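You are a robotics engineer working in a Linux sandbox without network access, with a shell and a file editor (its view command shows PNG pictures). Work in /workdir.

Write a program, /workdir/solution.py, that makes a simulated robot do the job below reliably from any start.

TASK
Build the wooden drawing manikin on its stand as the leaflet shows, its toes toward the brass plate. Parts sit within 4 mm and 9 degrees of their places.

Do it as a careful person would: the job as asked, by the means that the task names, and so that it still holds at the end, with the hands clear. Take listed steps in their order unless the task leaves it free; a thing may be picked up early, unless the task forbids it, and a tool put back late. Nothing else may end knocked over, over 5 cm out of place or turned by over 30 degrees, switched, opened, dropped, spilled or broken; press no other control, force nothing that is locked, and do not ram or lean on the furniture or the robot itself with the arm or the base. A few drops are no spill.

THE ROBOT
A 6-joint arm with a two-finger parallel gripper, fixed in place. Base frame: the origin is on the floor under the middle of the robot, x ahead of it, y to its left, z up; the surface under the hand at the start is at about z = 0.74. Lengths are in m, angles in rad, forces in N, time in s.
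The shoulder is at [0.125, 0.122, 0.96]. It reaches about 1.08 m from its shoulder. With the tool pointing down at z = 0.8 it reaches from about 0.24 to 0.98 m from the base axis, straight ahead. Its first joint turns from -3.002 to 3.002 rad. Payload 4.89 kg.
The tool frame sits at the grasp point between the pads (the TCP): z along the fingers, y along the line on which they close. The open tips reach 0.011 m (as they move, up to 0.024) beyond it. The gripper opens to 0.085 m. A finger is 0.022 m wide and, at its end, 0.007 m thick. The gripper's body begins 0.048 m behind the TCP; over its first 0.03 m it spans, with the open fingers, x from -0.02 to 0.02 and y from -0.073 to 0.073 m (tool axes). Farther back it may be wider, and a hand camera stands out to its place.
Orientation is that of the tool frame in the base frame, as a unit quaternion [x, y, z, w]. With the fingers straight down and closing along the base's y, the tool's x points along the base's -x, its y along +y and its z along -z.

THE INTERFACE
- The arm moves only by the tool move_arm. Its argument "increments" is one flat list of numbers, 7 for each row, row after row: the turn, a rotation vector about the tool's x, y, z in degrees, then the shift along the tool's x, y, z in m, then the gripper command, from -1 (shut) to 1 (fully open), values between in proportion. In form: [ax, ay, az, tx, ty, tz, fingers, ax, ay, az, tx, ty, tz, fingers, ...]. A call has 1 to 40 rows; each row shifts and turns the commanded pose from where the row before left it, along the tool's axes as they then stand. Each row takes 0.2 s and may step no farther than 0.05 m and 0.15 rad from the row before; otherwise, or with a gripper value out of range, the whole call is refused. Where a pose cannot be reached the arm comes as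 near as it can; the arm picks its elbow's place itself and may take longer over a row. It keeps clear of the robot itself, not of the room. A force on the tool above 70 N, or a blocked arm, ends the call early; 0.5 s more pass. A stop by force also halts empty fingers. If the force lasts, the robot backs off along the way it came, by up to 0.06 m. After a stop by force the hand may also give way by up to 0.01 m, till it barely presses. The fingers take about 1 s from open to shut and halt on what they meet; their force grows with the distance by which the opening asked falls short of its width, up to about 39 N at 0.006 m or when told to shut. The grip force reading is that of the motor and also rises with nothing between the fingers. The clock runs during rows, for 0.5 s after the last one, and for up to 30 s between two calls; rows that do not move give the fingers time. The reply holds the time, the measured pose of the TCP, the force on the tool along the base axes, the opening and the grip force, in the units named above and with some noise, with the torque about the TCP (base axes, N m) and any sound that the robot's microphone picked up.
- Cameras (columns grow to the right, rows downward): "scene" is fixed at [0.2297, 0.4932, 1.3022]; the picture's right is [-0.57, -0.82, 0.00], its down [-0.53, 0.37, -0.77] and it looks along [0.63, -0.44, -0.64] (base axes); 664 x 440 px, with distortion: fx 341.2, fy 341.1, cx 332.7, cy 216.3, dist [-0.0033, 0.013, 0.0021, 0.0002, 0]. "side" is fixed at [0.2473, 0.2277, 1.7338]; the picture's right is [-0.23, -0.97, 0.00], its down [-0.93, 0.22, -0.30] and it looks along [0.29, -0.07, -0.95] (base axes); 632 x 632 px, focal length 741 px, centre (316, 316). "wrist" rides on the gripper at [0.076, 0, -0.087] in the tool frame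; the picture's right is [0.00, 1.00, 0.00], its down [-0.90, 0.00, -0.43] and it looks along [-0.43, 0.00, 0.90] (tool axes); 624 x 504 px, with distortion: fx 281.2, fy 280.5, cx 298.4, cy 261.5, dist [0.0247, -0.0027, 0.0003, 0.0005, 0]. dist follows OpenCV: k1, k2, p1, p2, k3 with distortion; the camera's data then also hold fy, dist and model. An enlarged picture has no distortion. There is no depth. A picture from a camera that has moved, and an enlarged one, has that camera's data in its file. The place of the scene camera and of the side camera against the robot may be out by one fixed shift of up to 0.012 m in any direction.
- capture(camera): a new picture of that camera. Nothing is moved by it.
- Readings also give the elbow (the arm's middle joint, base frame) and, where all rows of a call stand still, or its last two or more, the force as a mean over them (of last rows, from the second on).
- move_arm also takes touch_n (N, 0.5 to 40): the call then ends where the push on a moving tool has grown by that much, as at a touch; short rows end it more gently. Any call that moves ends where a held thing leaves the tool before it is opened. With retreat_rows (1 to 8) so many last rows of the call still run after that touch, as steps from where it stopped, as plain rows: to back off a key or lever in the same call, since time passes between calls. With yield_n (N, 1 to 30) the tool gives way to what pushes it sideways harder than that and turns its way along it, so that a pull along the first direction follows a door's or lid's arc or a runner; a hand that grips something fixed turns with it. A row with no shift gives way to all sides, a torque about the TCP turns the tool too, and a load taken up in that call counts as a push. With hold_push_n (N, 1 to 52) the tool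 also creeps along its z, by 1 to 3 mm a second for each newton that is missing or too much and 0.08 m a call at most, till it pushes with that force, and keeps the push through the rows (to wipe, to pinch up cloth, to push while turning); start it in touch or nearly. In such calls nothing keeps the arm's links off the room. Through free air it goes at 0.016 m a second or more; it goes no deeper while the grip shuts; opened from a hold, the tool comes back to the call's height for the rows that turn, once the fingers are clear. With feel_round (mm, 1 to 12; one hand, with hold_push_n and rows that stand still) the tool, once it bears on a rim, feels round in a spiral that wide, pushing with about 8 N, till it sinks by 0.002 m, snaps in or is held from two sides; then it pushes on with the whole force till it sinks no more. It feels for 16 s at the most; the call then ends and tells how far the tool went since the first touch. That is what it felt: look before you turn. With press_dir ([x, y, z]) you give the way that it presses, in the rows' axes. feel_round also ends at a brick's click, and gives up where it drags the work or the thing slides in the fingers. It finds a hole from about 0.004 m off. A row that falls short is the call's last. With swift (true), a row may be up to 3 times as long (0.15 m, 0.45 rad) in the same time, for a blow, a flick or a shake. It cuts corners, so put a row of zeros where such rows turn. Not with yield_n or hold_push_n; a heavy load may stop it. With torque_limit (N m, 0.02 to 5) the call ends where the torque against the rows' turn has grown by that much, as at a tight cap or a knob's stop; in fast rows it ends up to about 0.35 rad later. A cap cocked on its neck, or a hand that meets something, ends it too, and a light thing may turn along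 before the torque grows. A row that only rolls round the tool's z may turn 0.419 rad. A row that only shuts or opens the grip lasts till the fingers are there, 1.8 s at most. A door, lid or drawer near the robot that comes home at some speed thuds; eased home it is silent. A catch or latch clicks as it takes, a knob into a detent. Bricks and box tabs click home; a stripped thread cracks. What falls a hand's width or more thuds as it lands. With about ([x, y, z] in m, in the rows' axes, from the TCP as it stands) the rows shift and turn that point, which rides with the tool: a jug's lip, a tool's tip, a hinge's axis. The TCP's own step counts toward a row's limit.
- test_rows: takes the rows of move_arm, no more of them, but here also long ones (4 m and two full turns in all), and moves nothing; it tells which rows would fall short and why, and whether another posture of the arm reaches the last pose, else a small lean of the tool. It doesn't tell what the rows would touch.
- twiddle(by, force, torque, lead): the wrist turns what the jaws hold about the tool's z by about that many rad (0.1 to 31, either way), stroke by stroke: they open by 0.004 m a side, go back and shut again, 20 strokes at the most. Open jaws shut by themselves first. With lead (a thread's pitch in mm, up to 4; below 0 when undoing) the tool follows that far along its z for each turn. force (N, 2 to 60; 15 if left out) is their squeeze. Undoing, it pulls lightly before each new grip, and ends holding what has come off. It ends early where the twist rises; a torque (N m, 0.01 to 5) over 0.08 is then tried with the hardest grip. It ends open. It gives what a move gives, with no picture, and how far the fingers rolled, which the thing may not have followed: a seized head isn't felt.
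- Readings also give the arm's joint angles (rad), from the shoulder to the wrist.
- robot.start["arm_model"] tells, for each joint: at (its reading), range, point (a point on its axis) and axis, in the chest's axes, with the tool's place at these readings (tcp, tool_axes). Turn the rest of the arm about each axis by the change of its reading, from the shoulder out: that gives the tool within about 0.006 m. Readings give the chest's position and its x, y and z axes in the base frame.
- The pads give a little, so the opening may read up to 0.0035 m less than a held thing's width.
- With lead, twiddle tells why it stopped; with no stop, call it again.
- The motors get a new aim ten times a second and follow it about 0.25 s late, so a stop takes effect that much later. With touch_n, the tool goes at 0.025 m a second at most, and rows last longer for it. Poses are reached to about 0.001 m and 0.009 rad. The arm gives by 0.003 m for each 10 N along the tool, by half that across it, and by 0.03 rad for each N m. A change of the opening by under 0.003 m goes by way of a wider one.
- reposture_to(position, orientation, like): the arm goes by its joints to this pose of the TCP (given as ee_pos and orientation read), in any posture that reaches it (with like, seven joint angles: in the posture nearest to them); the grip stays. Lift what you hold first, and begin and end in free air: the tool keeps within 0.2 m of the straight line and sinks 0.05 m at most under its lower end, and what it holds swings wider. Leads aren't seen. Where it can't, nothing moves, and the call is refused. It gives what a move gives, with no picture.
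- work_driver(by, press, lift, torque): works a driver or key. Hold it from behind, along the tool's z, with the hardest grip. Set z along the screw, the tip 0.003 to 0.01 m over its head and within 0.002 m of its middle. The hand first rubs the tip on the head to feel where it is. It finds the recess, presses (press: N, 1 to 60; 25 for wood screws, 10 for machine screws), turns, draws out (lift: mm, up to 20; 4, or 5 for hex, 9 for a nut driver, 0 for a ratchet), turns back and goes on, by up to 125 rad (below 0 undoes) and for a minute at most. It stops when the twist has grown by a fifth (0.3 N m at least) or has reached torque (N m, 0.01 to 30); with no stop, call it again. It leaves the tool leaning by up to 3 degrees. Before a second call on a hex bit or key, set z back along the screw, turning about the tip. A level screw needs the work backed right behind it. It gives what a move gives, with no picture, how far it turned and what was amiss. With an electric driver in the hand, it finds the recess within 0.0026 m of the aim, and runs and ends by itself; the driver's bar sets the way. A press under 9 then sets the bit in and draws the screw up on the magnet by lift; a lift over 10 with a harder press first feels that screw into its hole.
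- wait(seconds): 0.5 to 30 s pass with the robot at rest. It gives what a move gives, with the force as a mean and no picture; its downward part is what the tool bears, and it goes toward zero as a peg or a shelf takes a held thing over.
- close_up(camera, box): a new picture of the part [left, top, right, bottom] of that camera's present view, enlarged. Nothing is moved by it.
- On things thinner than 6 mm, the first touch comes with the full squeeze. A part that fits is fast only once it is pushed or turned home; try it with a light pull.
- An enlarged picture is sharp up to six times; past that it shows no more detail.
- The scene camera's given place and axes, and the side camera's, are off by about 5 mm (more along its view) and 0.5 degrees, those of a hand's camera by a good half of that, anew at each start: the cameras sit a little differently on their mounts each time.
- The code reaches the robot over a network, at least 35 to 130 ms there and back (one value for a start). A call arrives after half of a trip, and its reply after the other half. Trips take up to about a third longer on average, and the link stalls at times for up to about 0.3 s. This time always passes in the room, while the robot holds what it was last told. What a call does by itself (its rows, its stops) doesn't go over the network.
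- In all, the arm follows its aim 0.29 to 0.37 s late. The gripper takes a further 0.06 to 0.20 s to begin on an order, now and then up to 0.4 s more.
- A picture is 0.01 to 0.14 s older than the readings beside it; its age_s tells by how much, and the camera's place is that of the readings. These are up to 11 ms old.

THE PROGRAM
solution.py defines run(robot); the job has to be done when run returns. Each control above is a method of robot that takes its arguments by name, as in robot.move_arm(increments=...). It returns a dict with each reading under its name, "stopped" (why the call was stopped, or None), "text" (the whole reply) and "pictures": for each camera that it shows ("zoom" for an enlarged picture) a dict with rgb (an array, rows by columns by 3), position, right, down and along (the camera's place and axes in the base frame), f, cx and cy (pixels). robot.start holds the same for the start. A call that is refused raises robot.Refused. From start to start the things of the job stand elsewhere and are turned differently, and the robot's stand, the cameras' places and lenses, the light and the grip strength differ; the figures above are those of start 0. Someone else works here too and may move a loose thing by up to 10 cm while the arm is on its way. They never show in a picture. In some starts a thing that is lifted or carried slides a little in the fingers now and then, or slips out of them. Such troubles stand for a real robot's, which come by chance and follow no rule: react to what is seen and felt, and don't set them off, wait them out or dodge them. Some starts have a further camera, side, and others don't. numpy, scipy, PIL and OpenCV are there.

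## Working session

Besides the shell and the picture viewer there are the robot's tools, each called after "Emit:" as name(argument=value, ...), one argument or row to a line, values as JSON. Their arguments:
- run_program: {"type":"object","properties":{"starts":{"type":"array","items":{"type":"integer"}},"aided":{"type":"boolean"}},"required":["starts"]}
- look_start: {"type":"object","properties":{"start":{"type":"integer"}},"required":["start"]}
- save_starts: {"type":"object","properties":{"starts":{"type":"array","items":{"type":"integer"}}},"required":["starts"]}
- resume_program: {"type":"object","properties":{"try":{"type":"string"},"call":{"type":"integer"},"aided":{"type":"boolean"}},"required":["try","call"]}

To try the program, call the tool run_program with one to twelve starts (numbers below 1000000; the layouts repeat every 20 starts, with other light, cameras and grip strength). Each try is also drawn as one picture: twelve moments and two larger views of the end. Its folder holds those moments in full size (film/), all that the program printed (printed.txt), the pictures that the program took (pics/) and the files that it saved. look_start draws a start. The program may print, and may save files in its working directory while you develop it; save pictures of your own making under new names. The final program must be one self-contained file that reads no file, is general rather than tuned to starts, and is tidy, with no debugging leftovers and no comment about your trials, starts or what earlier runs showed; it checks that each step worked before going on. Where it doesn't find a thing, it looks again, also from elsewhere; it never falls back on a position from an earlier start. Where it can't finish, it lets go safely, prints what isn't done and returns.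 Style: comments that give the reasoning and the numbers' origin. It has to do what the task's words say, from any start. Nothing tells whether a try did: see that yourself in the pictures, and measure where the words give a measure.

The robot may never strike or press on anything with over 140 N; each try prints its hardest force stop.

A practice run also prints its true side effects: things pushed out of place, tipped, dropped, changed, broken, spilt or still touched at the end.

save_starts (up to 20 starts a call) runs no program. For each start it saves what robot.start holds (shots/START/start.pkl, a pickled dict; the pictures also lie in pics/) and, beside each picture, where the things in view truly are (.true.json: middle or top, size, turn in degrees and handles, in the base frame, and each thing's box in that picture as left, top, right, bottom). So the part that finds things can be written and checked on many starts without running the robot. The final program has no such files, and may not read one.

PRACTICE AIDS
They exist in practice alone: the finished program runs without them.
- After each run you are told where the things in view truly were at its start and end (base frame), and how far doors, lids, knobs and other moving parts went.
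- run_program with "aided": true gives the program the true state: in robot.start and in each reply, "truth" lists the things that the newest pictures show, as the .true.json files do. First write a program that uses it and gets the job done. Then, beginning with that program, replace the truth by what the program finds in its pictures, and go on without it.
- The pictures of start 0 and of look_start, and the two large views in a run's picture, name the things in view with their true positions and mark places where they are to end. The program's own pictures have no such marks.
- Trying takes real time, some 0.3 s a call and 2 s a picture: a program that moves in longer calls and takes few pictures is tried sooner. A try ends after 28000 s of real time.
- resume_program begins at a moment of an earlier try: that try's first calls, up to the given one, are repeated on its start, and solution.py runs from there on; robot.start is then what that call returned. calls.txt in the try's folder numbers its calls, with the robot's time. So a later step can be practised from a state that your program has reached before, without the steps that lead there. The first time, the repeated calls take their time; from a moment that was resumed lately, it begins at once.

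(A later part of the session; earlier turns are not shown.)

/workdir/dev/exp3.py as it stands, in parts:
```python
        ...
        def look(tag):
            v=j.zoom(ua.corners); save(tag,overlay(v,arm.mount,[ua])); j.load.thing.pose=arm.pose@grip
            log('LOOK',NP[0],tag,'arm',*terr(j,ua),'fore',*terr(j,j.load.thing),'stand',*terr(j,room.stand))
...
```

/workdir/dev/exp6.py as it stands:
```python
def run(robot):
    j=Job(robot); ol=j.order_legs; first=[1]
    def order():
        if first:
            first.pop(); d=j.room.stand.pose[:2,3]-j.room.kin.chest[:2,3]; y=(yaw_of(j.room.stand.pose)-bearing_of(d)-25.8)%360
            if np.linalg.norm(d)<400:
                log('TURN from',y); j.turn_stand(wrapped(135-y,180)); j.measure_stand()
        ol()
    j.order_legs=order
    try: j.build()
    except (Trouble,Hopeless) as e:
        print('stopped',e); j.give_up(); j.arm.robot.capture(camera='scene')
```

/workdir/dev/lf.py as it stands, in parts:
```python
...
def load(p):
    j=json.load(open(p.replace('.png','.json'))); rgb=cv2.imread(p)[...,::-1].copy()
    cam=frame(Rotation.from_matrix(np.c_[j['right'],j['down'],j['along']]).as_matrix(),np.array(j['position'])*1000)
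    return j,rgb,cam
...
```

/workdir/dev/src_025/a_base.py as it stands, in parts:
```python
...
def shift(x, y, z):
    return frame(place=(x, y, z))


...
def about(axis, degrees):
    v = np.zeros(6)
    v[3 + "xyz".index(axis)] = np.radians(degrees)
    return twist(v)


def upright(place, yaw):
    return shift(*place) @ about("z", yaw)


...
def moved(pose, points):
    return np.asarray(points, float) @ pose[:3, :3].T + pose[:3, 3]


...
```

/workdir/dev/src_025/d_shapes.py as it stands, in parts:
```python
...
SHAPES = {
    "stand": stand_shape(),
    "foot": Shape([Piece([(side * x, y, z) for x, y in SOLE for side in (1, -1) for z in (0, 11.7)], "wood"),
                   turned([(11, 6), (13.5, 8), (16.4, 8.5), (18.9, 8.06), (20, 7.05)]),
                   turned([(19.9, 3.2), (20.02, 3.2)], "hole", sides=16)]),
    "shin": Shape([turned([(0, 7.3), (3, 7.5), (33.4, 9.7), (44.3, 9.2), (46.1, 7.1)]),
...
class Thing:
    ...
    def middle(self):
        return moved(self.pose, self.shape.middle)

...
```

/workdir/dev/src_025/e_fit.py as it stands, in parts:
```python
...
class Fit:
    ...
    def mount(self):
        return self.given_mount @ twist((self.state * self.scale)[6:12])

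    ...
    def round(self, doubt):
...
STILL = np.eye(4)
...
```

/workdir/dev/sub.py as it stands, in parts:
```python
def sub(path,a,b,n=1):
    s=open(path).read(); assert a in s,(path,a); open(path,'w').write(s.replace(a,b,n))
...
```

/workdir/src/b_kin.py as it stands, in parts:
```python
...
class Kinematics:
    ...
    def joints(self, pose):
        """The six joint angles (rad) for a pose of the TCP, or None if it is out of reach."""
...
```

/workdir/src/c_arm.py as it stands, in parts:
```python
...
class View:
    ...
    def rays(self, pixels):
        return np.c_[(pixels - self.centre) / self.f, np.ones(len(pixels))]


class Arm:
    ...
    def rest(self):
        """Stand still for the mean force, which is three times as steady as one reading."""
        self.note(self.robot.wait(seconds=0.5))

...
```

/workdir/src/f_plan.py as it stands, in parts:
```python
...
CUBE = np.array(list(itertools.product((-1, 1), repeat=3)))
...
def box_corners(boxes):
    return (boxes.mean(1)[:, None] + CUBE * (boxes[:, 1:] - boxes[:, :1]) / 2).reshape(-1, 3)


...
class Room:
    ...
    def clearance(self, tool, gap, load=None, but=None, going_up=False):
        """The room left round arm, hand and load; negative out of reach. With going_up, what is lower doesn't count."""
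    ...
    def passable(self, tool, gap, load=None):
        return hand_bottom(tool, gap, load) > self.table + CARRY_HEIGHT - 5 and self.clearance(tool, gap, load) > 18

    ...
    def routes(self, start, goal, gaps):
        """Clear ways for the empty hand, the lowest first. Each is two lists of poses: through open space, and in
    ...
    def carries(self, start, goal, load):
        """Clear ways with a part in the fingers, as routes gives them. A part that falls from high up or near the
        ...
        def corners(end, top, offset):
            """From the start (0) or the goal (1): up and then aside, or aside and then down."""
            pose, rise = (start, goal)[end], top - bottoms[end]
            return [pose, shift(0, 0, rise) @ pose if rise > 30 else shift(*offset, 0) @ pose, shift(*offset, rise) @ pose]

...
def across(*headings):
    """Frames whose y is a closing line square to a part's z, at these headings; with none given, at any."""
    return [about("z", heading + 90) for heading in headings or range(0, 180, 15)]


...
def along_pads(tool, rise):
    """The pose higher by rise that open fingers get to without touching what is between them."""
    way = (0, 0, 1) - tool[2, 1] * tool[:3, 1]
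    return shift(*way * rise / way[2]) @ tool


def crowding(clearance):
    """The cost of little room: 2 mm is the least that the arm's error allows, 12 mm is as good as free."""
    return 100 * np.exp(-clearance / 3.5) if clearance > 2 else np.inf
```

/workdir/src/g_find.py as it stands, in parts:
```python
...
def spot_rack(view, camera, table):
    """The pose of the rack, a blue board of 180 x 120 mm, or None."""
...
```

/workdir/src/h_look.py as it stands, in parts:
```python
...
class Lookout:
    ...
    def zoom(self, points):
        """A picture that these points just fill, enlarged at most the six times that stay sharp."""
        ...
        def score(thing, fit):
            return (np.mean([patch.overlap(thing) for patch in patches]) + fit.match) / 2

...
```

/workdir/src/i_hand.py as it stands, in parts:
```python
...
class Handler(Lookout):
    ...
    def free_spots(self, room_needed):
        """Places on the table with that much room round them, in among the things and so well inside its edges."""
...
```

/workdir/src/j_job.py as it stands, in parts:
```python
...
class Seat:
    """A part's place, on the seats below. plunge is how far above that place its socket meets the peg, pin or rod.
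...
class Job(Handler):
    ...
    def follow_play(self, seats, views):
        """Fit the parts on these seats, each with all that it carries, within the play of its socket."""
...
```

```bash
cd /workdir; cat src/g_find.py; sed -n 245,272p src/e_fit.py; sed 's/over hover.*move/move/' /tmp/dA.txt /tmp/dB.txt | cut -c1-250
```

```text
# ---------------------------------------------------------------- finding things in pictures

def shades(view):
    """Yellowness and redness as shares of the brightness, so that a shadow changes neither; and the brightness."""
    yellow, red, bright = cv2.split(tones(cv2.GaussianBlur(view.rgb.astype(np.float32), (0, 0), 1)))
    return yellow / (bright + 20), red / (bright + 20), bright


def on_plane(view, camera, pixel, height):
    ray = camera[:3, :3] @ view.rays(np.array([pixel]))[0]
    return camera[:3, 3] + ray * (height - camera[2, 3]) / min(ray[2], -1e-6)


def sample(view, camera, picture, points):
    """What picture, made from view, holds at an array of points (rows, columns, 3); 0 outside it."""
    at = view.pixels(moved(inverse(camera), points)).astype(np.float32)
    return cv2.remap(picture.astype(np.float32), at, None, cv2.INTER_LINEAR)


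def level_grid(middle, half, step):
    x, y = np.meshgrid(*[np.arange(-half, half + step, step)] * 2)
    return np.dstack([x, y, 0 * x]) + middle


def hidden(view, camera, things):
    """Where the fingers and these things are in the picture."""
    return silhouette(view, camera, posed(things) + [(piece, view.tool) for piece in finger_pieces(round(view.gap))])


def spot_stand(views, mount, table):
    """The middle of the stand's disc, the only dark red one of that size, or None."""
    radius = np.linalg.norm(level_grid((0, 0, 0), 96, 3), axis=2)
    disc, ring = radius < 69, (radius > 72) & (radius < 90)
    kernel = (disc / disc.sum() - ring / ring.sum()).astype(np.float32)
    found = []
    for view in views:
        camera = view.tool @ mount
        yellow, red, _ = shades(view)
        # The disc has 0.3 more of this than table, floor and pale wood, which all have 0 but for a colour cast.
        dark = red - yellow > 0.18 + min(0, np.median(red - yellow))
        grid = level_grid((*camera[:2, 3], table + 18), 600, 3)
        score = cv2.filter2D(sample(view, camera, dark, grid), -1, kernel)
        found.append((score.max(), grid.reshape(-1, 3)[score.argmax()]))
    best, middle = max(found, key=lambda peak: peak[0], default=(0, None))
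    if best < 0.45:   # plate, rod, gloss and what is built on it hide up to half of it
        return None
    return np.mean([peak for score, peak in found if score > 0.85 * best and np.linalg.norm(peak - middle) < 30], 0)


def stand_pose(views, mount, middle, table):
    """The stand's rough pose: turned so that its plate, yellow or glaring white, covers what is least red."""
    plate = level_grid((0, -50, 0), 16, 2)[6:11]
    yaws, scores = np.arange(0, 360, 3), 0
    for view in views:
        yellow, red, _ = shades(view)
        points = np.array([moved(upright(middle, yaw), plate + (0, 0, 2)).reshape(-1, 3) for yaw in yaws])
        scores = scores + np.minimum(sample(view, view.tool @ mount, yellow - red, points), -0.1).mean(1)
    return upright((*middle[:2], table), yaws[np.argmax(scores)]) @ shift(0, 6, 0)


def table_colour(views, mount, middle):
    """The colour round the stand. The table is grey, so this tells the camera's cast."""
    angle = np.linspace(0, 2 * np.pi, 200)
    ring = np.array([np.c_[np.cos(angle), np.sin(angle), 0 * angle] * radius for radius in (85, 95, 105)]) + middle
    colours = np.vstack([sample(view, view.tool @ mount, view.rgb, ring).reshape(-1, 3) for view in views])
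    colours = colours[(colours.min(1) > 70) & (colours.max(1) < 235)]
    return np.median(colours / colours.mean(1, keepdims=True), axis=0) if len(colours) else np.ones(3)


def triangulated(views, mount):
    """Points in space, from the features that pairs of views share."""
    sift, matcher, found, points = cv2.SIFT_create(contrastThreshold=0.02), cv2.BFMatcher(), [], [np.zeros((0, 3))]
    for view in views:
        camera = view.tool @ mount
        keys, marks = sift.detectAndCompute(cv2.cvtColor(view.rgb, cv2.COLOR_RGB2GRAY), 1 - hidden(view, camera, []))
        if len(keys) > 1:
            rays = view.rays(np.array([key.pt for key in keys])) @ camera[:3, :3].T
            found.append((camera[:3, 3], rays / np.linalg.norm(rays, axis=1, keepdims=True), marks))
    for (a, rays_a, marks_a), (b, rays_b, marks_b) in itertools.combinations(found, 2):
        pairs = np.array([(m.queryIdx, m.trainIdx) for m, n in matcher.knnMatch(marks_a, marks_b, k=2)
                          if m.distance < 0.85 * n.distance]).reshape(-1, 2).astype(int)
        u, v = rays_a[pairs[:, 0]], rays_b[pairs[:, 1]]
        cosine = (u * v).sum(1)
        on_u = a + u * ((u @ (b - a) - cosine * (v @ (b - a))) / (1 - cosine ** 2 + 1e-9))[:, None]
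        on_v = b + v * np.maximum(((on_u - b) * v).sum(1), 0)[:, None]
        # The rays must meet within what 0.4 degrees of error in the mount allow, at an angle of 8 degrees or more.
        points.append(on_u[(np.linalg.norm(on_u - on_v, axis=1) < 5) & (cosine < 0.99)])
    return np.vstack(points)


def spot_leaflet(views, mount, stand):
    """The pose of the leaflet behind the stand, a leaning sheet full of print; and how much of its width was seen."""
    points = triangulated(views, mount) - stand
    points = points[(points[:, 2] > 15) & (points[:, 2] < 280) & (np.linalg.norm(points[:, :2], axis=1) < 700)]
    best = np.zeros(len(points), bool), 0
    # Its front faces the robot's side, and the stand is in front of it.
    for yaw in np.degrees(np.arctan2(stand[1], stand[0])) - 90 + np.arange(-70, 70):
        along, back, up = moved(about("z", -yaw), points).T
        foot = back - LEAFLET_LEAN * up
        for at in range(80, 600, 4):
            on = (abs(foot - at) < 8) & (abs(along) < 550)
            if on.sum() > best[0].sum():
                best = on, yaw
    on, yaw = best
    if on.sum() < 15 or np.ptp(points[on, 2]) < 60:
        return None, 0
    along, back, up = moved(about("z", -yaw), points[on]).T
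    middle = max(along, key=lambda x: (abs(along - x) < 200).sum())
    ends = np.percentile(along[abs(along - middle) < 300], [1, 99])
    return upright(stand, yaw) @ shift(ends.mean(), np.median(back - LEAFLET_LEAN * up), 0), ends[1] - ends[0]


def spot_rack(view, camera, table):
    """The pose of the rack, a blue board of 180 x 120 mm, or None."""
    yellow, red, _ = shades(view)
    grid = level_grid((*camera[:2, 3], table + 10), 500, 2)
    # Yellowness plus 1.6 times redness is red less blue.
    blue = (sample(view, camera, yellow + 1.6 * red < -0.11, grid) > 0.5).astype(np.uint8)
    blue = cv2.morphologyEx(cv2.morphologyEx(blue, cv2.MORPH_OPEN, np.ones((3, 3))), cv2.MORPH_CLOSE, np.ones((9, 9)))
    for contour in cv2.findContours(blue, cv2.RETR_EXTERNAL, cv2.CHAIN_APPROX_SIMPLE)[0]:
        (x, y), (a, b), angle = cv2.minAreaRect(contour * 2)
        if abs(max(a, b) - 180) < 15 and abs(min(a, b) - 120) < 15 and cv2.contourArea(contour * 2) > 0.6 * a * b:
            return upright((*grid[0, 0, :2] + (x, y), table), angle + 90 * (a < b))
    return None


def wood_mask(view, zoom, stand=0):
    """Where wood shows, at zoom pixels to the mm; within the mask stand, which is dark wood itself, only pale wood."""
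    yellow, red, bright = shades(view)
    dark = red - yellow > 0.2
    # The paint specks on table and rack are yellow too, but greenish.
    pale = (yellow > 0.075) & (red > -0.02) & ~dark
    # A flat top in full light glares cream or white: it is brighter than all that is more than 35 mm wide round it.
    glare = (cv2.morphologyEx(bright, cv2.MORPH_TOPHAT, np.ones((int(35 * zoom),) * 2)) > 14) \
        & ((bright > 225) | (bright > 180) & (yellow > 0.035) & (red > -0.04))
    wood = (pale | glare | dark & (stand == 0)).astype(np.uint8)
    return cv2.morphologyEx(cv2.morphologyEx(wood, cv2.MORPH_OPEN, np.ones((3, 3))), cv2.MORPH_CLOSE, np.ones((3, 3)))


def wide_part(mask, radius):
    """What of a mask a disc of that radius can sweep."""
    outside_core = (cv2.distanceTransform(mask, cv2.DIST_L2, 5) <= radius).astype(np.uint8)
    return (cv2.distanceTransform(outside_core, cv2.DIST_L2, 5) <= radius).astype(np.uint8)


def centroid(mask):
    moments = cv2.moments(mask)
    return np.array([moments["m10"], moments["m01"]]) / max(moments["m00"], 1e-9)


class Patch:
    """Wood that nothing known accounts for: mask is where it is in the view, covered where known things are."""

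    def __init__(self, view, camera, mask, covered, height):
        self.view, self.camera, self.mask, self.free = view, camera, mask, 1 - covered
        self.middle = centroid(mask)
        self.place = on_plane(view, camera, self.middle, height)
        x, y, z = moved(inverse(camera), self.place)
        self.area = cv2.countNonZero(mask) * (z / view.f) ** 2 * z / np.linalg.norm((x, y, z))

    def cover(self, thing):
        return silhouette(self.view, self.camera, posed([thing])) & self.free

    def overlap(self, thing):
        mask = self.cover(thing)
        return cv2.countNonZero(mask & self.mask) / cv2.countNonZero(mask | self.mask)


def guesses(patch, kinds, ground):
    """The parts that a patch may be, lying flat at the height ground."""
    found = []
    for kind in kinds:
        for rest in rests(kind):
            height = ground + moved(rest, SHAPES[kind].mass_centre)[2]
            spot, turned_ways = on_plane(patch.view, patch.camera, patch.middle, height), []
            for yaw in range(0, 360 // len(ALIKE[kind]) if lean_of(rest) < 5 else 360, 10):
                thing = Thing(kind, upright((*spot[:2], ground), yaw) @ rest)
                mask = patch.cover(thing)
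                if not 0.45 < cv2.countNonZero(mask) / cv2.countNonZero(patch.mask) < 2.2:
                    break
                thing.pose = shift(*spot - on_plane(patch.view, patch.camera, centroid(mask), height)) @ thing.pose
                turned_ways.append((patch.overlap(thing), yaw, thing))
            kept = []
            for share, yaw, thing in sorted(turned_ways, key=lambda way: -way[0]):
                if all(abs(wrapped(yaw - other)) > 25 and share > better - 0.06 for better, other, _ in kept):
                    kept.append((share, yaw, thing))
            found += kept
    best = max([0.75] + [share for share, _, _ in found])
    return [thing for share, _, thing in found if share > best - 0.15]


def leaning_guesses(patches, kind):
    """A part that leans on something may lie any way: the poses that best cover its patches in several views."""
    random, centre = np.random.default_rng(0), SHAPES[kind].mass_centre
    # How a shift in space moves a point that is seen at a patch's middle, in mm across the picture.
    slopes = [np.c_[np.eye(2), -patch.view.rays(patch.middle[None])[0, :2]] @ patch.camera[:3, :3].T for patch in patches]
    solve = np.linalg.pinv(np.vstack(slopes))
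    place = solve @ np.concatenate([slope @ patch.camera[:3, 3] for slope, patch in zip(slopes, patches)])

    def centred(pose):
        masks = [patch.cover(Thing(kind, pose)) for patch in patches]
        misses = [(patch.middle - centroid(mask)) * moved(inverse(patch.camera), place)[2] / patch.view.f * mask.any()
                  for patch, mask in zip(patches, masks)]
        thing = Thing(kind, shift(*solve @ np.concatenate(misses)) @ pose)
        return np.mean([patch.overlap(thing) for patch in patches]), thing

    turns = Rotation.from_quat(random.normal(size=(600, 4))).as_matrix()
    found = sorted((centred(frame(turn, place) @ shift(*-centre)) for turn in turns), key=lambda pair: -pair[0])[:14]
    for spread in (16, 12, 8, 6, 4, 3):
        for index, _ in itertools.product(range(len(found)), range(10)):
            turned_pose = found[index][1].pose @ motions(0, random.normal(0, spread, (1, 3)), centre)[0]
            found[index] = max(found[index], centred(turned_pose), key=lambda pair: pair[0])
        found = [pair for pair in found if pair[0] > max(share for share, _ in found) - 0.03 - spread / 200]
    return [thing for _, thing in found]


def presence(view, camera, thing, things):
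    """The share of a part's silhouette that is wood in the picture; 1 where too little of it is in view to tell."""
    at = view.pixels(moved(inverse(camera), thing.corners))
    if at.min() < 0 or np.any(at.max(0) >= view.size):
        return 1.0
    mask = silhouette(view, camera, posed([thing]))
    free = mask & ~hidden(view, camera, [other for other in things if other is not thing and other.kind != "rack"])
    if cv2.countNonZero(free) < 0.6 * cv2.countNonZero(mask):
        return 1.0
    wood = wood_mask(view, view.f / np.linalg.norm(thing.middle - camera[:3, 3]))
    return cv2.countNonZero(free & wood) / cv2.countNonZero(free)
            total = np.cumsum(weights * (depth < np.minimum(fingers, 1e4)) * np.abs(marks))
            return np.searchsorted(total, np.linspace(0.001, 0.999, 300) * total[-1]) if total.any() else []

        # The pads let it slide only up and down the picture, so edges that run across count most.
        on_top, chosen = moved(inverse(grip), strokes[0])[:, 2] > height, some(1 + 3 * np.sin(angle) ** 2)
        self.strokes, self.on_top, self.top = strokes[:, chosen], on_top[chosen], strokes[:, some(on_top)]

    def agreement(self, view, edges, blur, strokes, poses):
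        """For each of the poses that move the strokes: the share that then lie within about blur (mm) of a like edge."""
        blur *= view.f / self.distance
        field = cv2.GaussianBlur(np.dstack([edges.real, edges.imag]).astype(np.float32), (0, 0), blur) * blur * 4
        scores = []
        for some in np.array_split(inverse(self.mount) @ poses, len(poses) // 1000 + 1):
            starts, ends = view.pixels(strokes[:, None] @ some[:, :3, :3].transpose(0, 2, 1) + some[:, None, :3, 3])
            found = cv2.remap(field, starts.astype(np.float32), None, cv2.INTER_LINEAR)
            x, y = (ends - starts).transpose(2, 0, 1)
            alike = (found[..., 0] * (y * y - x * x) - found[..., 1] * 2 * x * y) / (x * x + y * y)
            scores.append(np.clip(alike, 0, 1).mean(1))
        return np.concatenate(scores)

    def slide(self, view, edges, roll):
        """The motion along the pads that the part has made on top of that roll, STILL if clearly none; and its score."""
        down = unit(-view.tool[2, :3] * (1, 0, 1))
        strokes = np.where(self.on_top[:, None], moved(roll, self.strokes), self.strokes)

        def best(blur, values):
            """Of rows of (down, level, swing about the middle of the pads)."""
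            poses = motions(values[:, :2] @ [down, np.cross(down, (0, 1, 0))], values[:, 2:] * (0, 1, 0), (0, 0, 5))
```

```bash
cd /workdir; cp -r src dev/src_026post; cat dev/sub.py; for f in src/*.py; do awk -v f=$f 'length>120 {print f":"NR": "$0}' $f; done
```

```text
def sub(path,a,b,n=1):
    s=open(path).read(); assert a in s,(path,a); open(path,'w').write(s.replace(a,b,n))
def between(path,a,b,new):
    s=open(path).read(); i=s.index(a); k=s.index(b,i) if b else len(s); open(path,'w').write(s[:i]+new+s[k:])
src/d_shapes.py:153:             pose = max([shift(0, 0, 0.002) @ pose] + [about(tip, angle) @ pose for tip in "xy" for angle in (-0.5, 0.5)],
src/d_shapes.py:167:     poses = [rest] + [rest @ about(axis, sign * tilt) for axis in "xy" for sign in (1, -1) if tilt and abs(rest[2, "xy".index(axis)]) < 0.5]
src/e_fit.py:253:         """For each of the poses that move the strokes: the share that then lie within about blur (mm) of a like edge."""
src/e_fit.py:266:         """The motion along the pads that the part has made on top of that roll, STILL if clearly none; and its score."""
src/f_plan.py:30:     return moved(tool, np.vstack([half, half * (1, -1, 1)] + ([moved(load.grip, box_corners(load.box))] if load else [])))
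src/f_plan.py:185:             if not self.passable(pose, load.gap, load) or np.abs(self.kin.joints(pose) - self.kin.joints(poses[-1])).max() > 0.5:
src/f_plan.py:203:             return [pose, shift(0, 0, rise) @ pose if rise > 30 else shift(*offset, 0) @ pose, shift(*offset, rise) @ pose]
src/f_plan.py:254:                 ((0, 0, 16), 14.9, across(), 40), ((0, 0, 32.5), 65, [about("x", 85.5), about("x", 94.5)], 60)],   # it lies aslant by 4.5
src/g_find.py:197:     slopes = [np.c_[np.eye(2), -patch.view.rays(patch.middle[None])[0, :2]] @ patch.camera[:3, :3].T for patch in patches]
src/h_look.py:36:         ways = room.carries(arm.aim, goal, self.load) if self.load else room.routes(arm.aim, goal, (arm.gap, opening or arm.gap))
src/h_look.py:150:         poses = [pose for view in views if (pose := spot_rack(view, view.tool @ self.arm.mount, room.table)) is not None]
src/h_look.py:198:         """The stand's exact pose from all round. With calibrate, also the table's height and the camera's true mount."""
src/h_look.py:343:         choices = [(distance, azimuth, 18) for some in (azimuths[:6], azimuths) for distance in (280, 360, 440) for azimuth in some]
src/i_hand.py:22:         spots = [a * t + b * (1 - t) for a, b in itertools.combinations(corners, 2) for t in (0.2, 0.35, 0.5, 0.65, 0.8)]
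src/i_hand.py:33:         return [upright(spot, yaw) for spot in self.free_spots(SHAPES[kind].radius + 30)[:count] for yaw in range(0, 360, 30)]
src/i_hand.py:46:             cost = max(cost, crowding(self.room.clearance(along_pads(tool, rise), gap, but=thing, going_up=True) + leeway))
src/i_hand.py:126:         view = self.zoom((moved(arm.pose @ load.grip, load.thing.shape.corners[::3])[:, None] + CUBE * 5).reshape(-1, 3))
src/j_job.py:33:     """In the leaflet's order. Each height is the one below plus that part's own; the rod ends at 233, the pins at 50."""
src/j_job.py:42:     return feet + shins + thighs + [pelvis, ball, chest, head] + arms + [Seat("forearm", 52, 14.57, 10, [arm]) for arm in arms]
src/j_job.py:90:         choices = [(distance, now + turn, 0) for distance in (220, 260, 320) for turn in (0, 45, -45, 90, -90, 135, -135, 180)]
src/j_job.py:93:                 self.follow_play([carrier], [self.zoom(np.vstack([carrier.part.corners + 6, carrier.part.corners - 6]))])
src/j_job.py:100:                        for more in (0, 20, -20) for side in (0, 180) for distance in range(280, 500, 40) for tilt in (35, 20)]
src/j_job.py:215:             """The pose for the last look. A leg passes the rod by under 2 mm, so it keeps 8 mm farther off if it can."""
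src/z_run.py:9:         print(f"Stopped: {reason}. Not on the stand:", ", ".join(seat.kind for seat in job.seats if not seat.part) or "nothing")
```

```bash
cd /workdir; cat > dev/ed10.py <<'EOF'
from sub import *
D,E,F,G,H,I,J,Z=['src/'+n+'.py' for n in 'd_shapes e_fit f_plan g_find h_look i_hand j_job z_run'.split()]
sub(D,'''            pose = max([shift(0, 0, 0.002) @ pose] + [about(tip, angle) @ pose for tip in "xy" for angle in (-0.5, 0.5)],
                       key=lambda tipped: moved(tipped, corners)[:, 2].min())
''','''            tipped = [about(tip, angle) @ pose for tip in "xy" for angle in (-0.5, 0.5)]
            pose = max([shift(0, 0, 0.002) @ pose] + tipped, key=lambda other: moved(other, corners)[:, 2].min())
''')
sub(D,'''    poses = [rest] + [rest @ about(axis, sign * tilt) for axis in "xy" for sign in (1, -1) if tilt and abs(rest[2, "xy".index(axis)]) < 0.5]
''','''    level_axes = [axis for axis, rise in zip("xy", rest[2]) if abs(rise) < 0.5]
    poses = [rest] + [rest @ about(axis, sign * tilt) for axis in level_axes for sign in (1, -1) if tilt]
''')
sub(E,'''For each of the poses that move the strokes: the share that then lie within about blur (mm) of a like edge.''','''For each of the poses that move the strokes: the share that then lie within blur (mm) of a like edge.''')
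sub(E,'''The motion along the pads that the part has made on top of that roll, STILL if clearly none; and its score.''','''The part's motion along the pads on top of that roll, STILL if clearly none; and its score.''')
sub(F,'''    return moved(tool, np.vstack([half, half * (1, -1, 1)] + ([moved(load.grip, box_corners(load.box))] if load else [])))
''','''    held = [moved(load.grip, box_corners(load.box))] if load else []
    return moved(tool, np.vstack([half, half * (1, -1, 1)] + held))
''')
sub(F,'''            if not self.passable(pose, load.gap, load) or np.abs(self.kin.joints(pose) - self.kin.joints(poses[-1])).max() > 0.5:
''','''            if not self.passable(pose, load.gap, load) \\
                    or np.abs(self.kin.joints(pose) - self.kin.joints(poses[-1])).max() > 0.5:
''')
sub(F,'''            return [pose, shift(0, 0, rise) @ pose if rise > 30 else shift(*offset, 0) @ pose, shift(*offset, rise) @ pose]
''','''            first = shift(0, 0, rise) if rise > 30 else shift(*offset, 0)
            return [pose, first @ pose, shift(*offset, rise) @ pose]
''')
sub(F,'''                ((0, 0, 16), 14.9, across(), 40), ((0, 0, 32.5), 65, [about("x", 85.5), about("x", 94.5)], 60)],   # it lies aslant by 4.5
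''','''                ((0, 0, 16), 14.9, across(), 40),
                ((0, 0, 32.5), 65, [about("x", 85.5), about("x", 94.5)], 60)],   # it lies aslant by 4.5 degrees
''')
sub(G,'''    slopes = [np.c_[np.eye(2), -patch.view.rays(patch.middle[None])[0, :2]] @ patch.camera[:3, :3].T for patch in patches]
''','''    slopes = [np.c_[np.eye(2), -patch.view.rays(patch.middle[None])[0, :2]] @ patch.camera[:3, :3].T
              for patch in patches]
''')
sub(H,'''        ways = room.carries(arm.aim, goal, self.load) if self.load else room.routes(arm.aim, goal, (arm.gap, opening or arm.gap))
''','''        gaps = arm.gap, opening or arm.gap
        ways = room.carries(arm.aim, goal, self.load) if self.load else room.routes(arm.aim, goal, gaps)
''')
sub(H,'''        poses = [pose for view in views if (pose := spot_rack(view, view.tool @ self.arm.mount, room.table)) is not None]
''','''        poses = [spot_rack(view, view.tool @ self.arm.mount, room.table) for view in views]
        poses = [pose for pose in poses if pose is not None]
''')
sub(H,'''The stand's exact pose from all round. With calibrate, also the table's height and the camera's true mount.''','''The stand's exact pose from all round; with calibrate, also the table's height and the camera's mount.''')
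sub(H,'''        choices = [(distance, azimuth, 18) for some in (azimuths[:6], azimuths) for distance in (280, 360, 440) for azimuth in some]
''','''        choices = [(distance, azimuth, 18) for some in (azimuths[:6], azimuths)
                   for distance in (280, 360, 440) for azimuth in some]
''')
sub(I,'''        spots = [a * t + b * (1 - t) for a, b in itertools.combinations(corners, 2) for t in (0.2, 0.35, 0.5, 0.65, 0.8)]
''','''        spots = [a * t + b * (1 - t) for a, b in itertools.combinations(corners, 2) for t in np.linspace(0.2, 0.8, 5)]
''')
sub(I,'''        return [upright(spot, yaw) for spot in self.free_spots(SHAPES[kind].radius + 30)[:count] for yaw in range(0, 360, 30)]
''','''        spots = self.free_spots(SHAPES[kind].radius + 30)[:count]
        return [upright(spot, yaw) for spot in spots for yaw in range(0, 360, 30)]
''')
sub(I,'''            cost = max(cost, crowding(self.room.clearance(along_pads(tool, rise), gap, but=thing, going_up=True) + leeway))
''','''            clearance = self.room.clearance(along_pads(tool, rise), gap, but=thing, going_up=True)
            cost = max(cost, crowding(clearance + leeway))
''')
sub(I,'''        view = self.zoom((moved(arm.pose @ load.grip, load.thing.shape.corners[::3])[:, None] + CUBE * 5).reshape(-1, 3))
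''','''        corners = moved(arm.pose @ load.grip, load.thing.shape.corners[::3])
        view = self.zoom((corners[:, None] + CUBE * 5).reshape(-1, 3))
''')
sub(J,'''In the leaflet's order. Each height is the one below plus that part's own; the rod ends at 233, the pins at 50.''','''In the leaflet's order. Each height is the one below plus that part's own; the rod ends at 233, a pin at 50.''')
sub(J,'''    return feet + shins + thighs + [pelvis, ball, chest, head] + arms + [Seat("forearm", 52, 14.57, 10, [arm]) for arm in arms]
''','''    forearms = [Seat("forearm", 52, 14.57, 10, [arm]) for arm in arms]
    return feet + shins + thighs + [pelvis, ball, chest, head] + arms + forearms
''')
sub(J,'''        choices = [(distance, now + turn, 0) for distance in (220, 260, 320) for turn in (0, 45, -45, 90, -90, 135, -135, 180)]
''','''        choices = [(distance, now + turn, 0) for distance in (220, 260, 320)
                   for turn in (0, 45, -45, 90, -90, 135, -135, 180)]
''')
sub(J,'''                self.follow_play([carrier], [self.zoom(np.vstack([carrier.part.corners + 6, carrier.part.corners - 6]))])
''','''                corners = carrier.part.corners
                self.follow_play([carrier], [self.zoom(np.vstack([corners + 6, corners - 6]))])
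''')
sub(J,'''                       for more in (0, 20, -20) for side in (0, 180) for distance in range(280, 500, 40) for tilt in (35, 20)]
''','''                       for more in (0, 20, -20) for side in (0, 180)
                       for distance in range(280, 500, 40) for tilt in (35, 20)]
''')
sub(J,'''The pose for the last look. A leg passes the rod by under 2 mm, so it keeps 8 mm farther off if it can.''','''The pose for the last look. A leg passes the rod by under 2 mm, so it keeps 8 mm more off if it can.''')
sub(Z,'''        print(f"Stopped: {reason}. Not on the stand:", ", ".join(seat.kind for seat in job.seats if not seat.part) or "nothing")
''','''        undone = ", ".join(seat.kind for seat in job.seats if not seat.part)
        print(f"Stopped: {reason}.", f"Not on the stand: {undone}." if undone else "The last check is not done.")
''')
EOF
PYTHONPATH=dev python3 dev/ed10.py; for f in src/*.py; do awk -v f=$f 'length>120 {print f":"NR": "$0}' $f; done; cat src/*.py > /tmp/final.py; python3 -m py_compile /tmp/final.py && wc /tmp/final.py; python3 -m pyflakes /tmp/final.py 2>&1 | head; cat dev/dbg.py | head -120
```

```text
  2473  17031 131928 /tmp/final.py
python3.13: No module named pyflakes
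import pickle,time,sys,traceback
np.set_printoptions(precision=2,suppress=True,linewidth=200)
LOG=open('log.txt','w',buffering=1); T0=time.time(); NP=[0]; NC=[0]; TRUE={}; LASTV=[None]; RECN=[0,None]
def log(*a): print(f'[{time.time()-T0:.0f} #{NC[0]}]',*a,file=LOG)
def rec(d):
    if RECN[1] is None or RECN[1].tell()>3e7: RECN[0]+=1; RECN[1]=open(f'fits{RECN[0]}.pkl','wb')
    pickle.dump(d,RECN[1]); RECN[1].flush()
def overlay(view,mount,things,others=(),scale=1):
    im=view.rgb[...,::-1].copy()
    at=outline(view,view.tool@mount,posed(things),posed(others),4)[1]
    for u in at: cv2.circle(im,(int(round(u[0])),int(round(u[1]))),1,(255,0,0),-1)
    return im
def save(name,im):
    NP[0]+=1; cv2.imwrite(f'ov_{NP[0]:03d}_{name.replace(" ","_")}.jpg',im,[1,80])
def d6(T): return np.r_[T[:3,3],np.degrees(rotvec(T))]
def packv(v): return dict(rgb=cv2.imencode('.jpg',v.rgb,[1,97,cv2.IMWRITE_JPEG_SAMPLING_FACTOR,cv2.IMWRITE_JPEG_SAMPLING_FACTOR_444])[1],f=v.f,cx=v.centre[0]+.5,cy=v.centre[1]+.5,tool=v.tool,gap=v.gap)
_fit=Lookout.fit; PEND=[]
def terr(self,t):
    """true middle less mine"""
    tr=getattr(self.arm.robot,'truth_',None)
    if not tr: return []
    c=[np.array(o['centre'])*1000-t.middle for o in tr if t.kind in o['name'] and 'centre' in o]
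    if not c: return ['T?']
    o=[o for o in tr if t.kind in o['name'] and 'centre' in o][int(np.argmin([np.linalg.norm(x) for x in c]))]
    extra=['yaw %.1f'%wrapped(o['yaw']-yaw_of(t.pose),180)] if t.kind in('forearm','upper arm','chest') and 'yaw' in o else []
    return ['T',np.round(min(c,key=np.linalg.norm),1),*extra]
def flush():
    if not PEND: return
    P=PEND[:]; PEND.clear(); self,who,f,th,oth,views,freedom,doubt,k,mount=max(P,key=lambda p:p[2].match*min(1,p[2].points/60))
    now=[Thing(a,f.change@b) for a,b in th]; others=[Thing(*o) for o in oth]
    save(who+'_'+th[0][0],overlay(views[-1 if who=='identify' else 0],f.mount,now,others))
    log(f'fit{NP[0]}',who,th[0][0],d6(inverse(f.pivot)@f.change@f.pivot),'match %.2f'%f.match,*(['worst %.2f'%f.worst] if len(views)>1 else []),f.points,*([] if who in('stand_has_moved','find_turn') else terr(self,now[0])),*([d6(inverse(mount)@f.mount)] if k.get('mount_freedom') else []),*(['of',np.array([p[2].match for p in P])[:12]] if len(P)>1 else []))
    rec(dict(n=NP[0],who=who,things=th,others=oth,views=[packv(v) for v in views],mount=mount,pivot=f.pivot,freedom=freedom,doubt=doubt,k=k))
def fit_dbg(self,things,views,freedom,doubt,pivot=None,**k):
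    fr=sys._getframe(1); fr=fr.f_back if fr.f_code.co_name in('refit','find_on') else fr; who=fr.f_code.co_name; who={'flat_part':'identify'}.get(who,who)
    if PEND and (PEND[0][5][0] is not views[0] or PEND[0][1]!=who): flush()
    f=_fit(self,things,views,freedom,doubt,pivot,**k)
    PEND.append((self,who,f,[(t.kind,t.pose) for t in things],[(t.kind,t.pose) for t in self.room.things if t not in things],views,freedom,doubt,k,self.arm.mount))
    if who not in('identify','examine','leaning_part','find_turn','find_leaflet'): flush()
    return f
Lookout.fit=fit_dbg
KNOWN={'stopped','text','time_s','ee_pos','orientation','force','ft_torque','finger_gap','finger_force','joint angles','elbow','chest position','chest axes','pictures','truth','mean force',"joints allow a turn about the tool's z of"}
class Spy:
    def __init__(s,r): s.r=r; s.start=r.start; s.Refused=r.Refused; s.job=None; s.end=None; s.truth_=None
    def __getattr__(s,n):
        def call(**k):
            flush(); r=getattr(s.r,n)(**k); NC[0]+=1; s.last=r
            if r.get('truth'): s.truth_=r['truth']
            if n=='test_rows' and 'short' in r['text']: log('       refused',len(k['increments'])//7,r['text'][:150])
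            odd={a[:60]:str(b)[:80] for a,b in r.items() if a not in KNOWN and not a.startswith('stopped in row')}
            if 'ee_pos' in r:
                who=sys._getframe(1); names=[]
                while who and len(names)<6: names.append(who.f_code.co_name); who=who.f_back
                j=s.job; P=frame(Rotation.from_quat(r['orientation']).as_matrix(),np.array(r['ee_pos'])*1000)
                stop=r['stopped'] and ('TOUCH' if 'as much as' in r['stopped'] else 'STOP '+r['stopped'][:200])
                if ('insert' in names or 'press' in names) and s.end is not None and j.load:
                    Rz=s.job.room.stand.pose[:3,:3]
                    log('      ',[q for q in names if q in('feel','rest','go','press')][0],Rz.T@s.end[:3,:3]@(inverse(s.end)@P@j.load.grip)[:3,3] if j.load.thing.kind!='forearm' else (inverse(j.place_of(s.seat))@P@j.load.grip)[:3,3],'F',Rz.T@r.get('mean force',r['force']),stop or '',odd or '')
                elif stop or odd or names[1]=='fingers': log('      ' if not(stop or odd) else '  !',*names[1:4],'gap',round(r['finger_gap']*1000,1),'F',r['force'],'z',r['ee_pos'][2],stop or '',odd or '')
            return r
        return call
_init=Lookout.__init__
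def init_dbg(self,robot):
    spy=Spy(robot); _init(self,spy); spy.job=self; JOB[0]=self
Lookout.__init__=init_dbg
def wrap(cls,name,before=None,after=None):
    f=getattr(cls,name)
    def g(self,*a,**k):
        if before: before(self,*a,**k)
        try: r=f(self,*a,**k)
        except (Trouble,Hopeless) as e:
            flush()
            if not getattr(e,'logged',0): log('TROUBLE in',name,':',e); e.logged=1
            raise
        flush()
        if after: after(self,r,*a,**k)
        return r
    g.__code__=g.__code__.replace(co_name='_'); setattr(cls,name,g)
def slim(st):
    if not hasattr(slim,'v'): w=dict(st['pictures']['wrist']); w['rgb']=np.zeros_like(w['rgb']); slim.v={k:v for k,v in st.items() if k not in('truth','pictures')}; slim.v['pictures']={'wrist':w}
    return slim.v
def state(self): return dict(things=[(t.kind,t.pose) for t in self.room.things],mount=self.arm.mount,cast=self.arm.cast,table=self.room.table,seats=[self.room.things.index(s.part) if s.part else None for s in self.seats],missing=list(self.missing),call=NC[0],aim=self.arm.aim,opening=self.arm.opening,lost_near=self.lost_near,start=slim(self.arm.robot.start))
STATES=[]
def b_step(s,seat):
    STATES.append(state(s)); pickle.dump(STATES,open('states.pkl','wb')); log('=====',seat.kind)
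def b_ins(s,seat,end,*a): s.arm.robot.end=end; s.arm.robot.seat=seat; s.n0=NC[0]
wrap(Job,'insert',b_ins,lambda s,r,seat,end,*a:log('insert ->',r,'calls',NC[0]-s.n0,s.room.stand.pose[:3,:3].T@((s.arm.pose@s.load.grip)[:3,3]-end[:3,3])))
wrap(Job,'reseat',lambda s,seat:(log('RESEAT',s.height_on(seat,s.load.thing),round(lean_of(s.load.thing.pose),1)),b_ins(s,seat,s.nearest_end(seat,s.load.thing))))
wrap(Job,'step',b_step)
wrap(Handler,'take',lambda s,t,g,*a:log('take',t.kind,np.round(t.middle),'lean',round(lean_of(t.pose)),'cost',round(g.cost),'w',g.width,'pitch',round(lean_of(g.tool@about('x',180))),'com',np.round(moved(inverse(g.tool),t.shape.mass_centre))))
_ng=Likeness.new_grip; _lk=Likeness.__init__; JOB=[None]
def lk(self,view,mount,thing,grip): _lk(self,view,mount,thing,grip); self.view=view
Likeness.__init__=lk
def new_grip(self,view):
    g=_ng(self,view); j=JOB[0]; t=j.load.thing; t.pose=view.tool@j.load.grip; e0=terr(j,t)
    m=np.eye(4) if g is None else g@inverse(self.grip); t.pose=view.tool@m@j.load.grip
    im=view.rgb[...,::-1].copy()
    for u in view.pixels(moved(inverse(self.mount)@m,self.strokes[0])): cv2.circle(im,(int(u[0]),int(u[1])),1,(255,0,0),-1)
    save('slide_'+t.kind,im)
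    log(f'fit{NP[0]}','held' if g is None else 'SLID',t.kind,'gap %.1f'%view.gap,*e0,*([] if g is None else ['by',t.middle-moved(view.tool@j.load.grip,t.shape.middle),'turn',d6(m)[3:],*terr(j,t)]))
    rec(dict(n=NP[0],who='slide',things=[(t.kind,view.tool@self.grip)],others=[],views=[packv(self.view),packv(view)],mount=self.mount,grip=self.grip,err=e0))
    return g
Likeness.new_grip=new_grip
def b_id(s,*a): s.n1=len(s.room.things)
wrap(Lookout,'identify',b_id,lambda s,r,v,p:log('identify',np.round(p[:2]),'%.2f'%s.flat,'->',*((s.room.things[-1].kind,np.round(s.room.things[-1].middle,1),round(yaw_of(s.room.things[-1].pose)),'lean',round(lean_of(s.room.things[-1].pose))) if len(s.room.things)>s.n1 else ['none'])))
def a_flat(s,r,things,patch,views):
    s.flat=r[0]
def a_lean(s,r,views,place,flat):
    log('LEANING',len(views),'->',r and (r.kind,np.round(r.middle),round(lean_of(r.pose)),*terr(s,r)),'flat was',flat and (flat.kind,round(lean_of(flat.pose))))
    NP[0]+=1; rec(dict(n=NP[0],who='lean',things=[(t.kind,t.pose) for t in (r,flat) if t],others=[(t.kind,t.pose) for t in s.room.things],views=[packv(v) for v in views],mount=s.arm.mount,place=place,missing=list(s.missing),table=s.room.table,truth=s.arm.robot.truth_))
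    cv2.imwrite(f'ov_{NP[0]:03d}_lean.jpg',np.hstack([overlay(v,s.arm.mount,[t for t in [r or flat] if t],s.room.things) for v in views]),[1,80])
wrap(Lookout,'flat_part',None,a_flat); wrap(Lookout,'leaning_part',None,a_lean); Lookout.flat=0
wrap(Lookout,'scan',lambda s,spot,turn=0:log('scan',np.round(spot[:2]),turn,'missing',len(s.missing)))
wrap(Lookout,'forget',lambda s,t:log('FORGET',t.kind,np.round(t.middle)))
wrap(Lookout,'find_scene',None,lambda s,r:log('scene stand',s.room.stand.middle,round(yaw_of(s.room.stand.pose)),'leaflet',moved(s.room.leaflet.pose,(0,97,0))[:2],round(yaw_of(s.room.leaflet.pose)),'rack',s.room.rack and s.room.rack.middle,'cast',s.arm.cast))
wrap(Lookout,'measure_stand',lambda s,**k:log('MEASURE STAND'),lambda s,r,**k:log('stand',s.room.stand.middle,round(yaw_of(s.room.stand.pose),1),'table',round(s.room.table,2)))
wrap(Handler,'set_down',lambda s,e:log('SET DOWN',np.round(e[0][:3,3]),round(lean_of(e[0])),len(e)))
wrap(Job,'unload',lambda s,seat:log('UNLOAD gap',round(s.arm.gap,1),np.round(s.arm.pose[:3,3])))
wrap(Job,'measure_carrier',None,lambda s,r,seat:log('arms',*[f"{t.kind} {np.round(moved(inverse(s.room.stand.pose),t.pose[:3,3])[:2],1)} {wrapped(yaw_of(t.pose)-yaw_of(s.room.stand.pose),180):.1f}" for t in s.room.built if t.kind in('chest','upper arm')]))
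def verdict(s):
```

```bash
cd /workdir; cat src/[a-y]_*.py dev/dbg.py dev/exp6.py > solution.py; python3 -m py_compile solution.py; sed -n 120,140p dev/dbg.py | cut -c1-250; free -m
```

```text
def verdict(s):
    """true middles of the built parts less their nominal ones, in the true stand's frame"""
    tr=s.arm.robot.truth_
    st=[o for o in tr or [] if o['name'].endswith('stand')]
    if not st: return
    P=upright(np.array(st[0]['centre'])*1000,st[0]['yaw'])@shift(*-SHAPES['stand'].middle); P[2,3]=st[0]['foot_top_z'][0]*1000
    def nominal(q): return (nominal(q.carrier) if q.carrier else P)@q.pose
    for q in s.seats:
        c=[(np.array(o['centre'])*1000-moved(nominal(q),SHAPES[q.kind].middle),o) for o in tr if q.kind in o['name']]
        if c:
            d,o=min(c,key=lambda x:np.linalg.norm(x[0])); log('VERDICT',q.kind,np.round(P[:3,:3].T@d,1),'' if ALIKE[q.kind] is ROUND else round(wrapped(o['yaw']-yaw_of(nominal(q)),360/len(ALIKE[q.kind])),1))
wrap(Job,'inspect',lambda s:log('===== inspect'),lambda s,r:log('inspected'))
_is_home=Job.is_home
def is_home(s,seat,thing):
    r=_is_home(s,seat,thing); flush(); off=inverse(s.nearest_end(seat,thing)@seat.sag)@thing.pose
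    log('home' if r else 'NOT HOME',seat.kind,np.round(d6(off),1)); return r
Job.is_home=is_home
def b_build(s,r):
    s.arm.picture(); s.arm.robot.capture(camera='scene'); verdict(s)
wrap(Job,'build',None,b_build)
wrap(Handler,'shove',lambda s,t,g,w:log('SHOVE',t.kind,np.round(t.middle),'way',np.round(w),'lean',round(lean_of(t.pose@g.tool@about('x',180)))),lambda s,r,t,g,w:(s.zoom(t.corners),log('SHOVED by',*terr(s,t))))
               total        used        free      shared  buff/cache   available
Mem:            3987         487        3405          13         349        3500
Swap:              0           0           0
```

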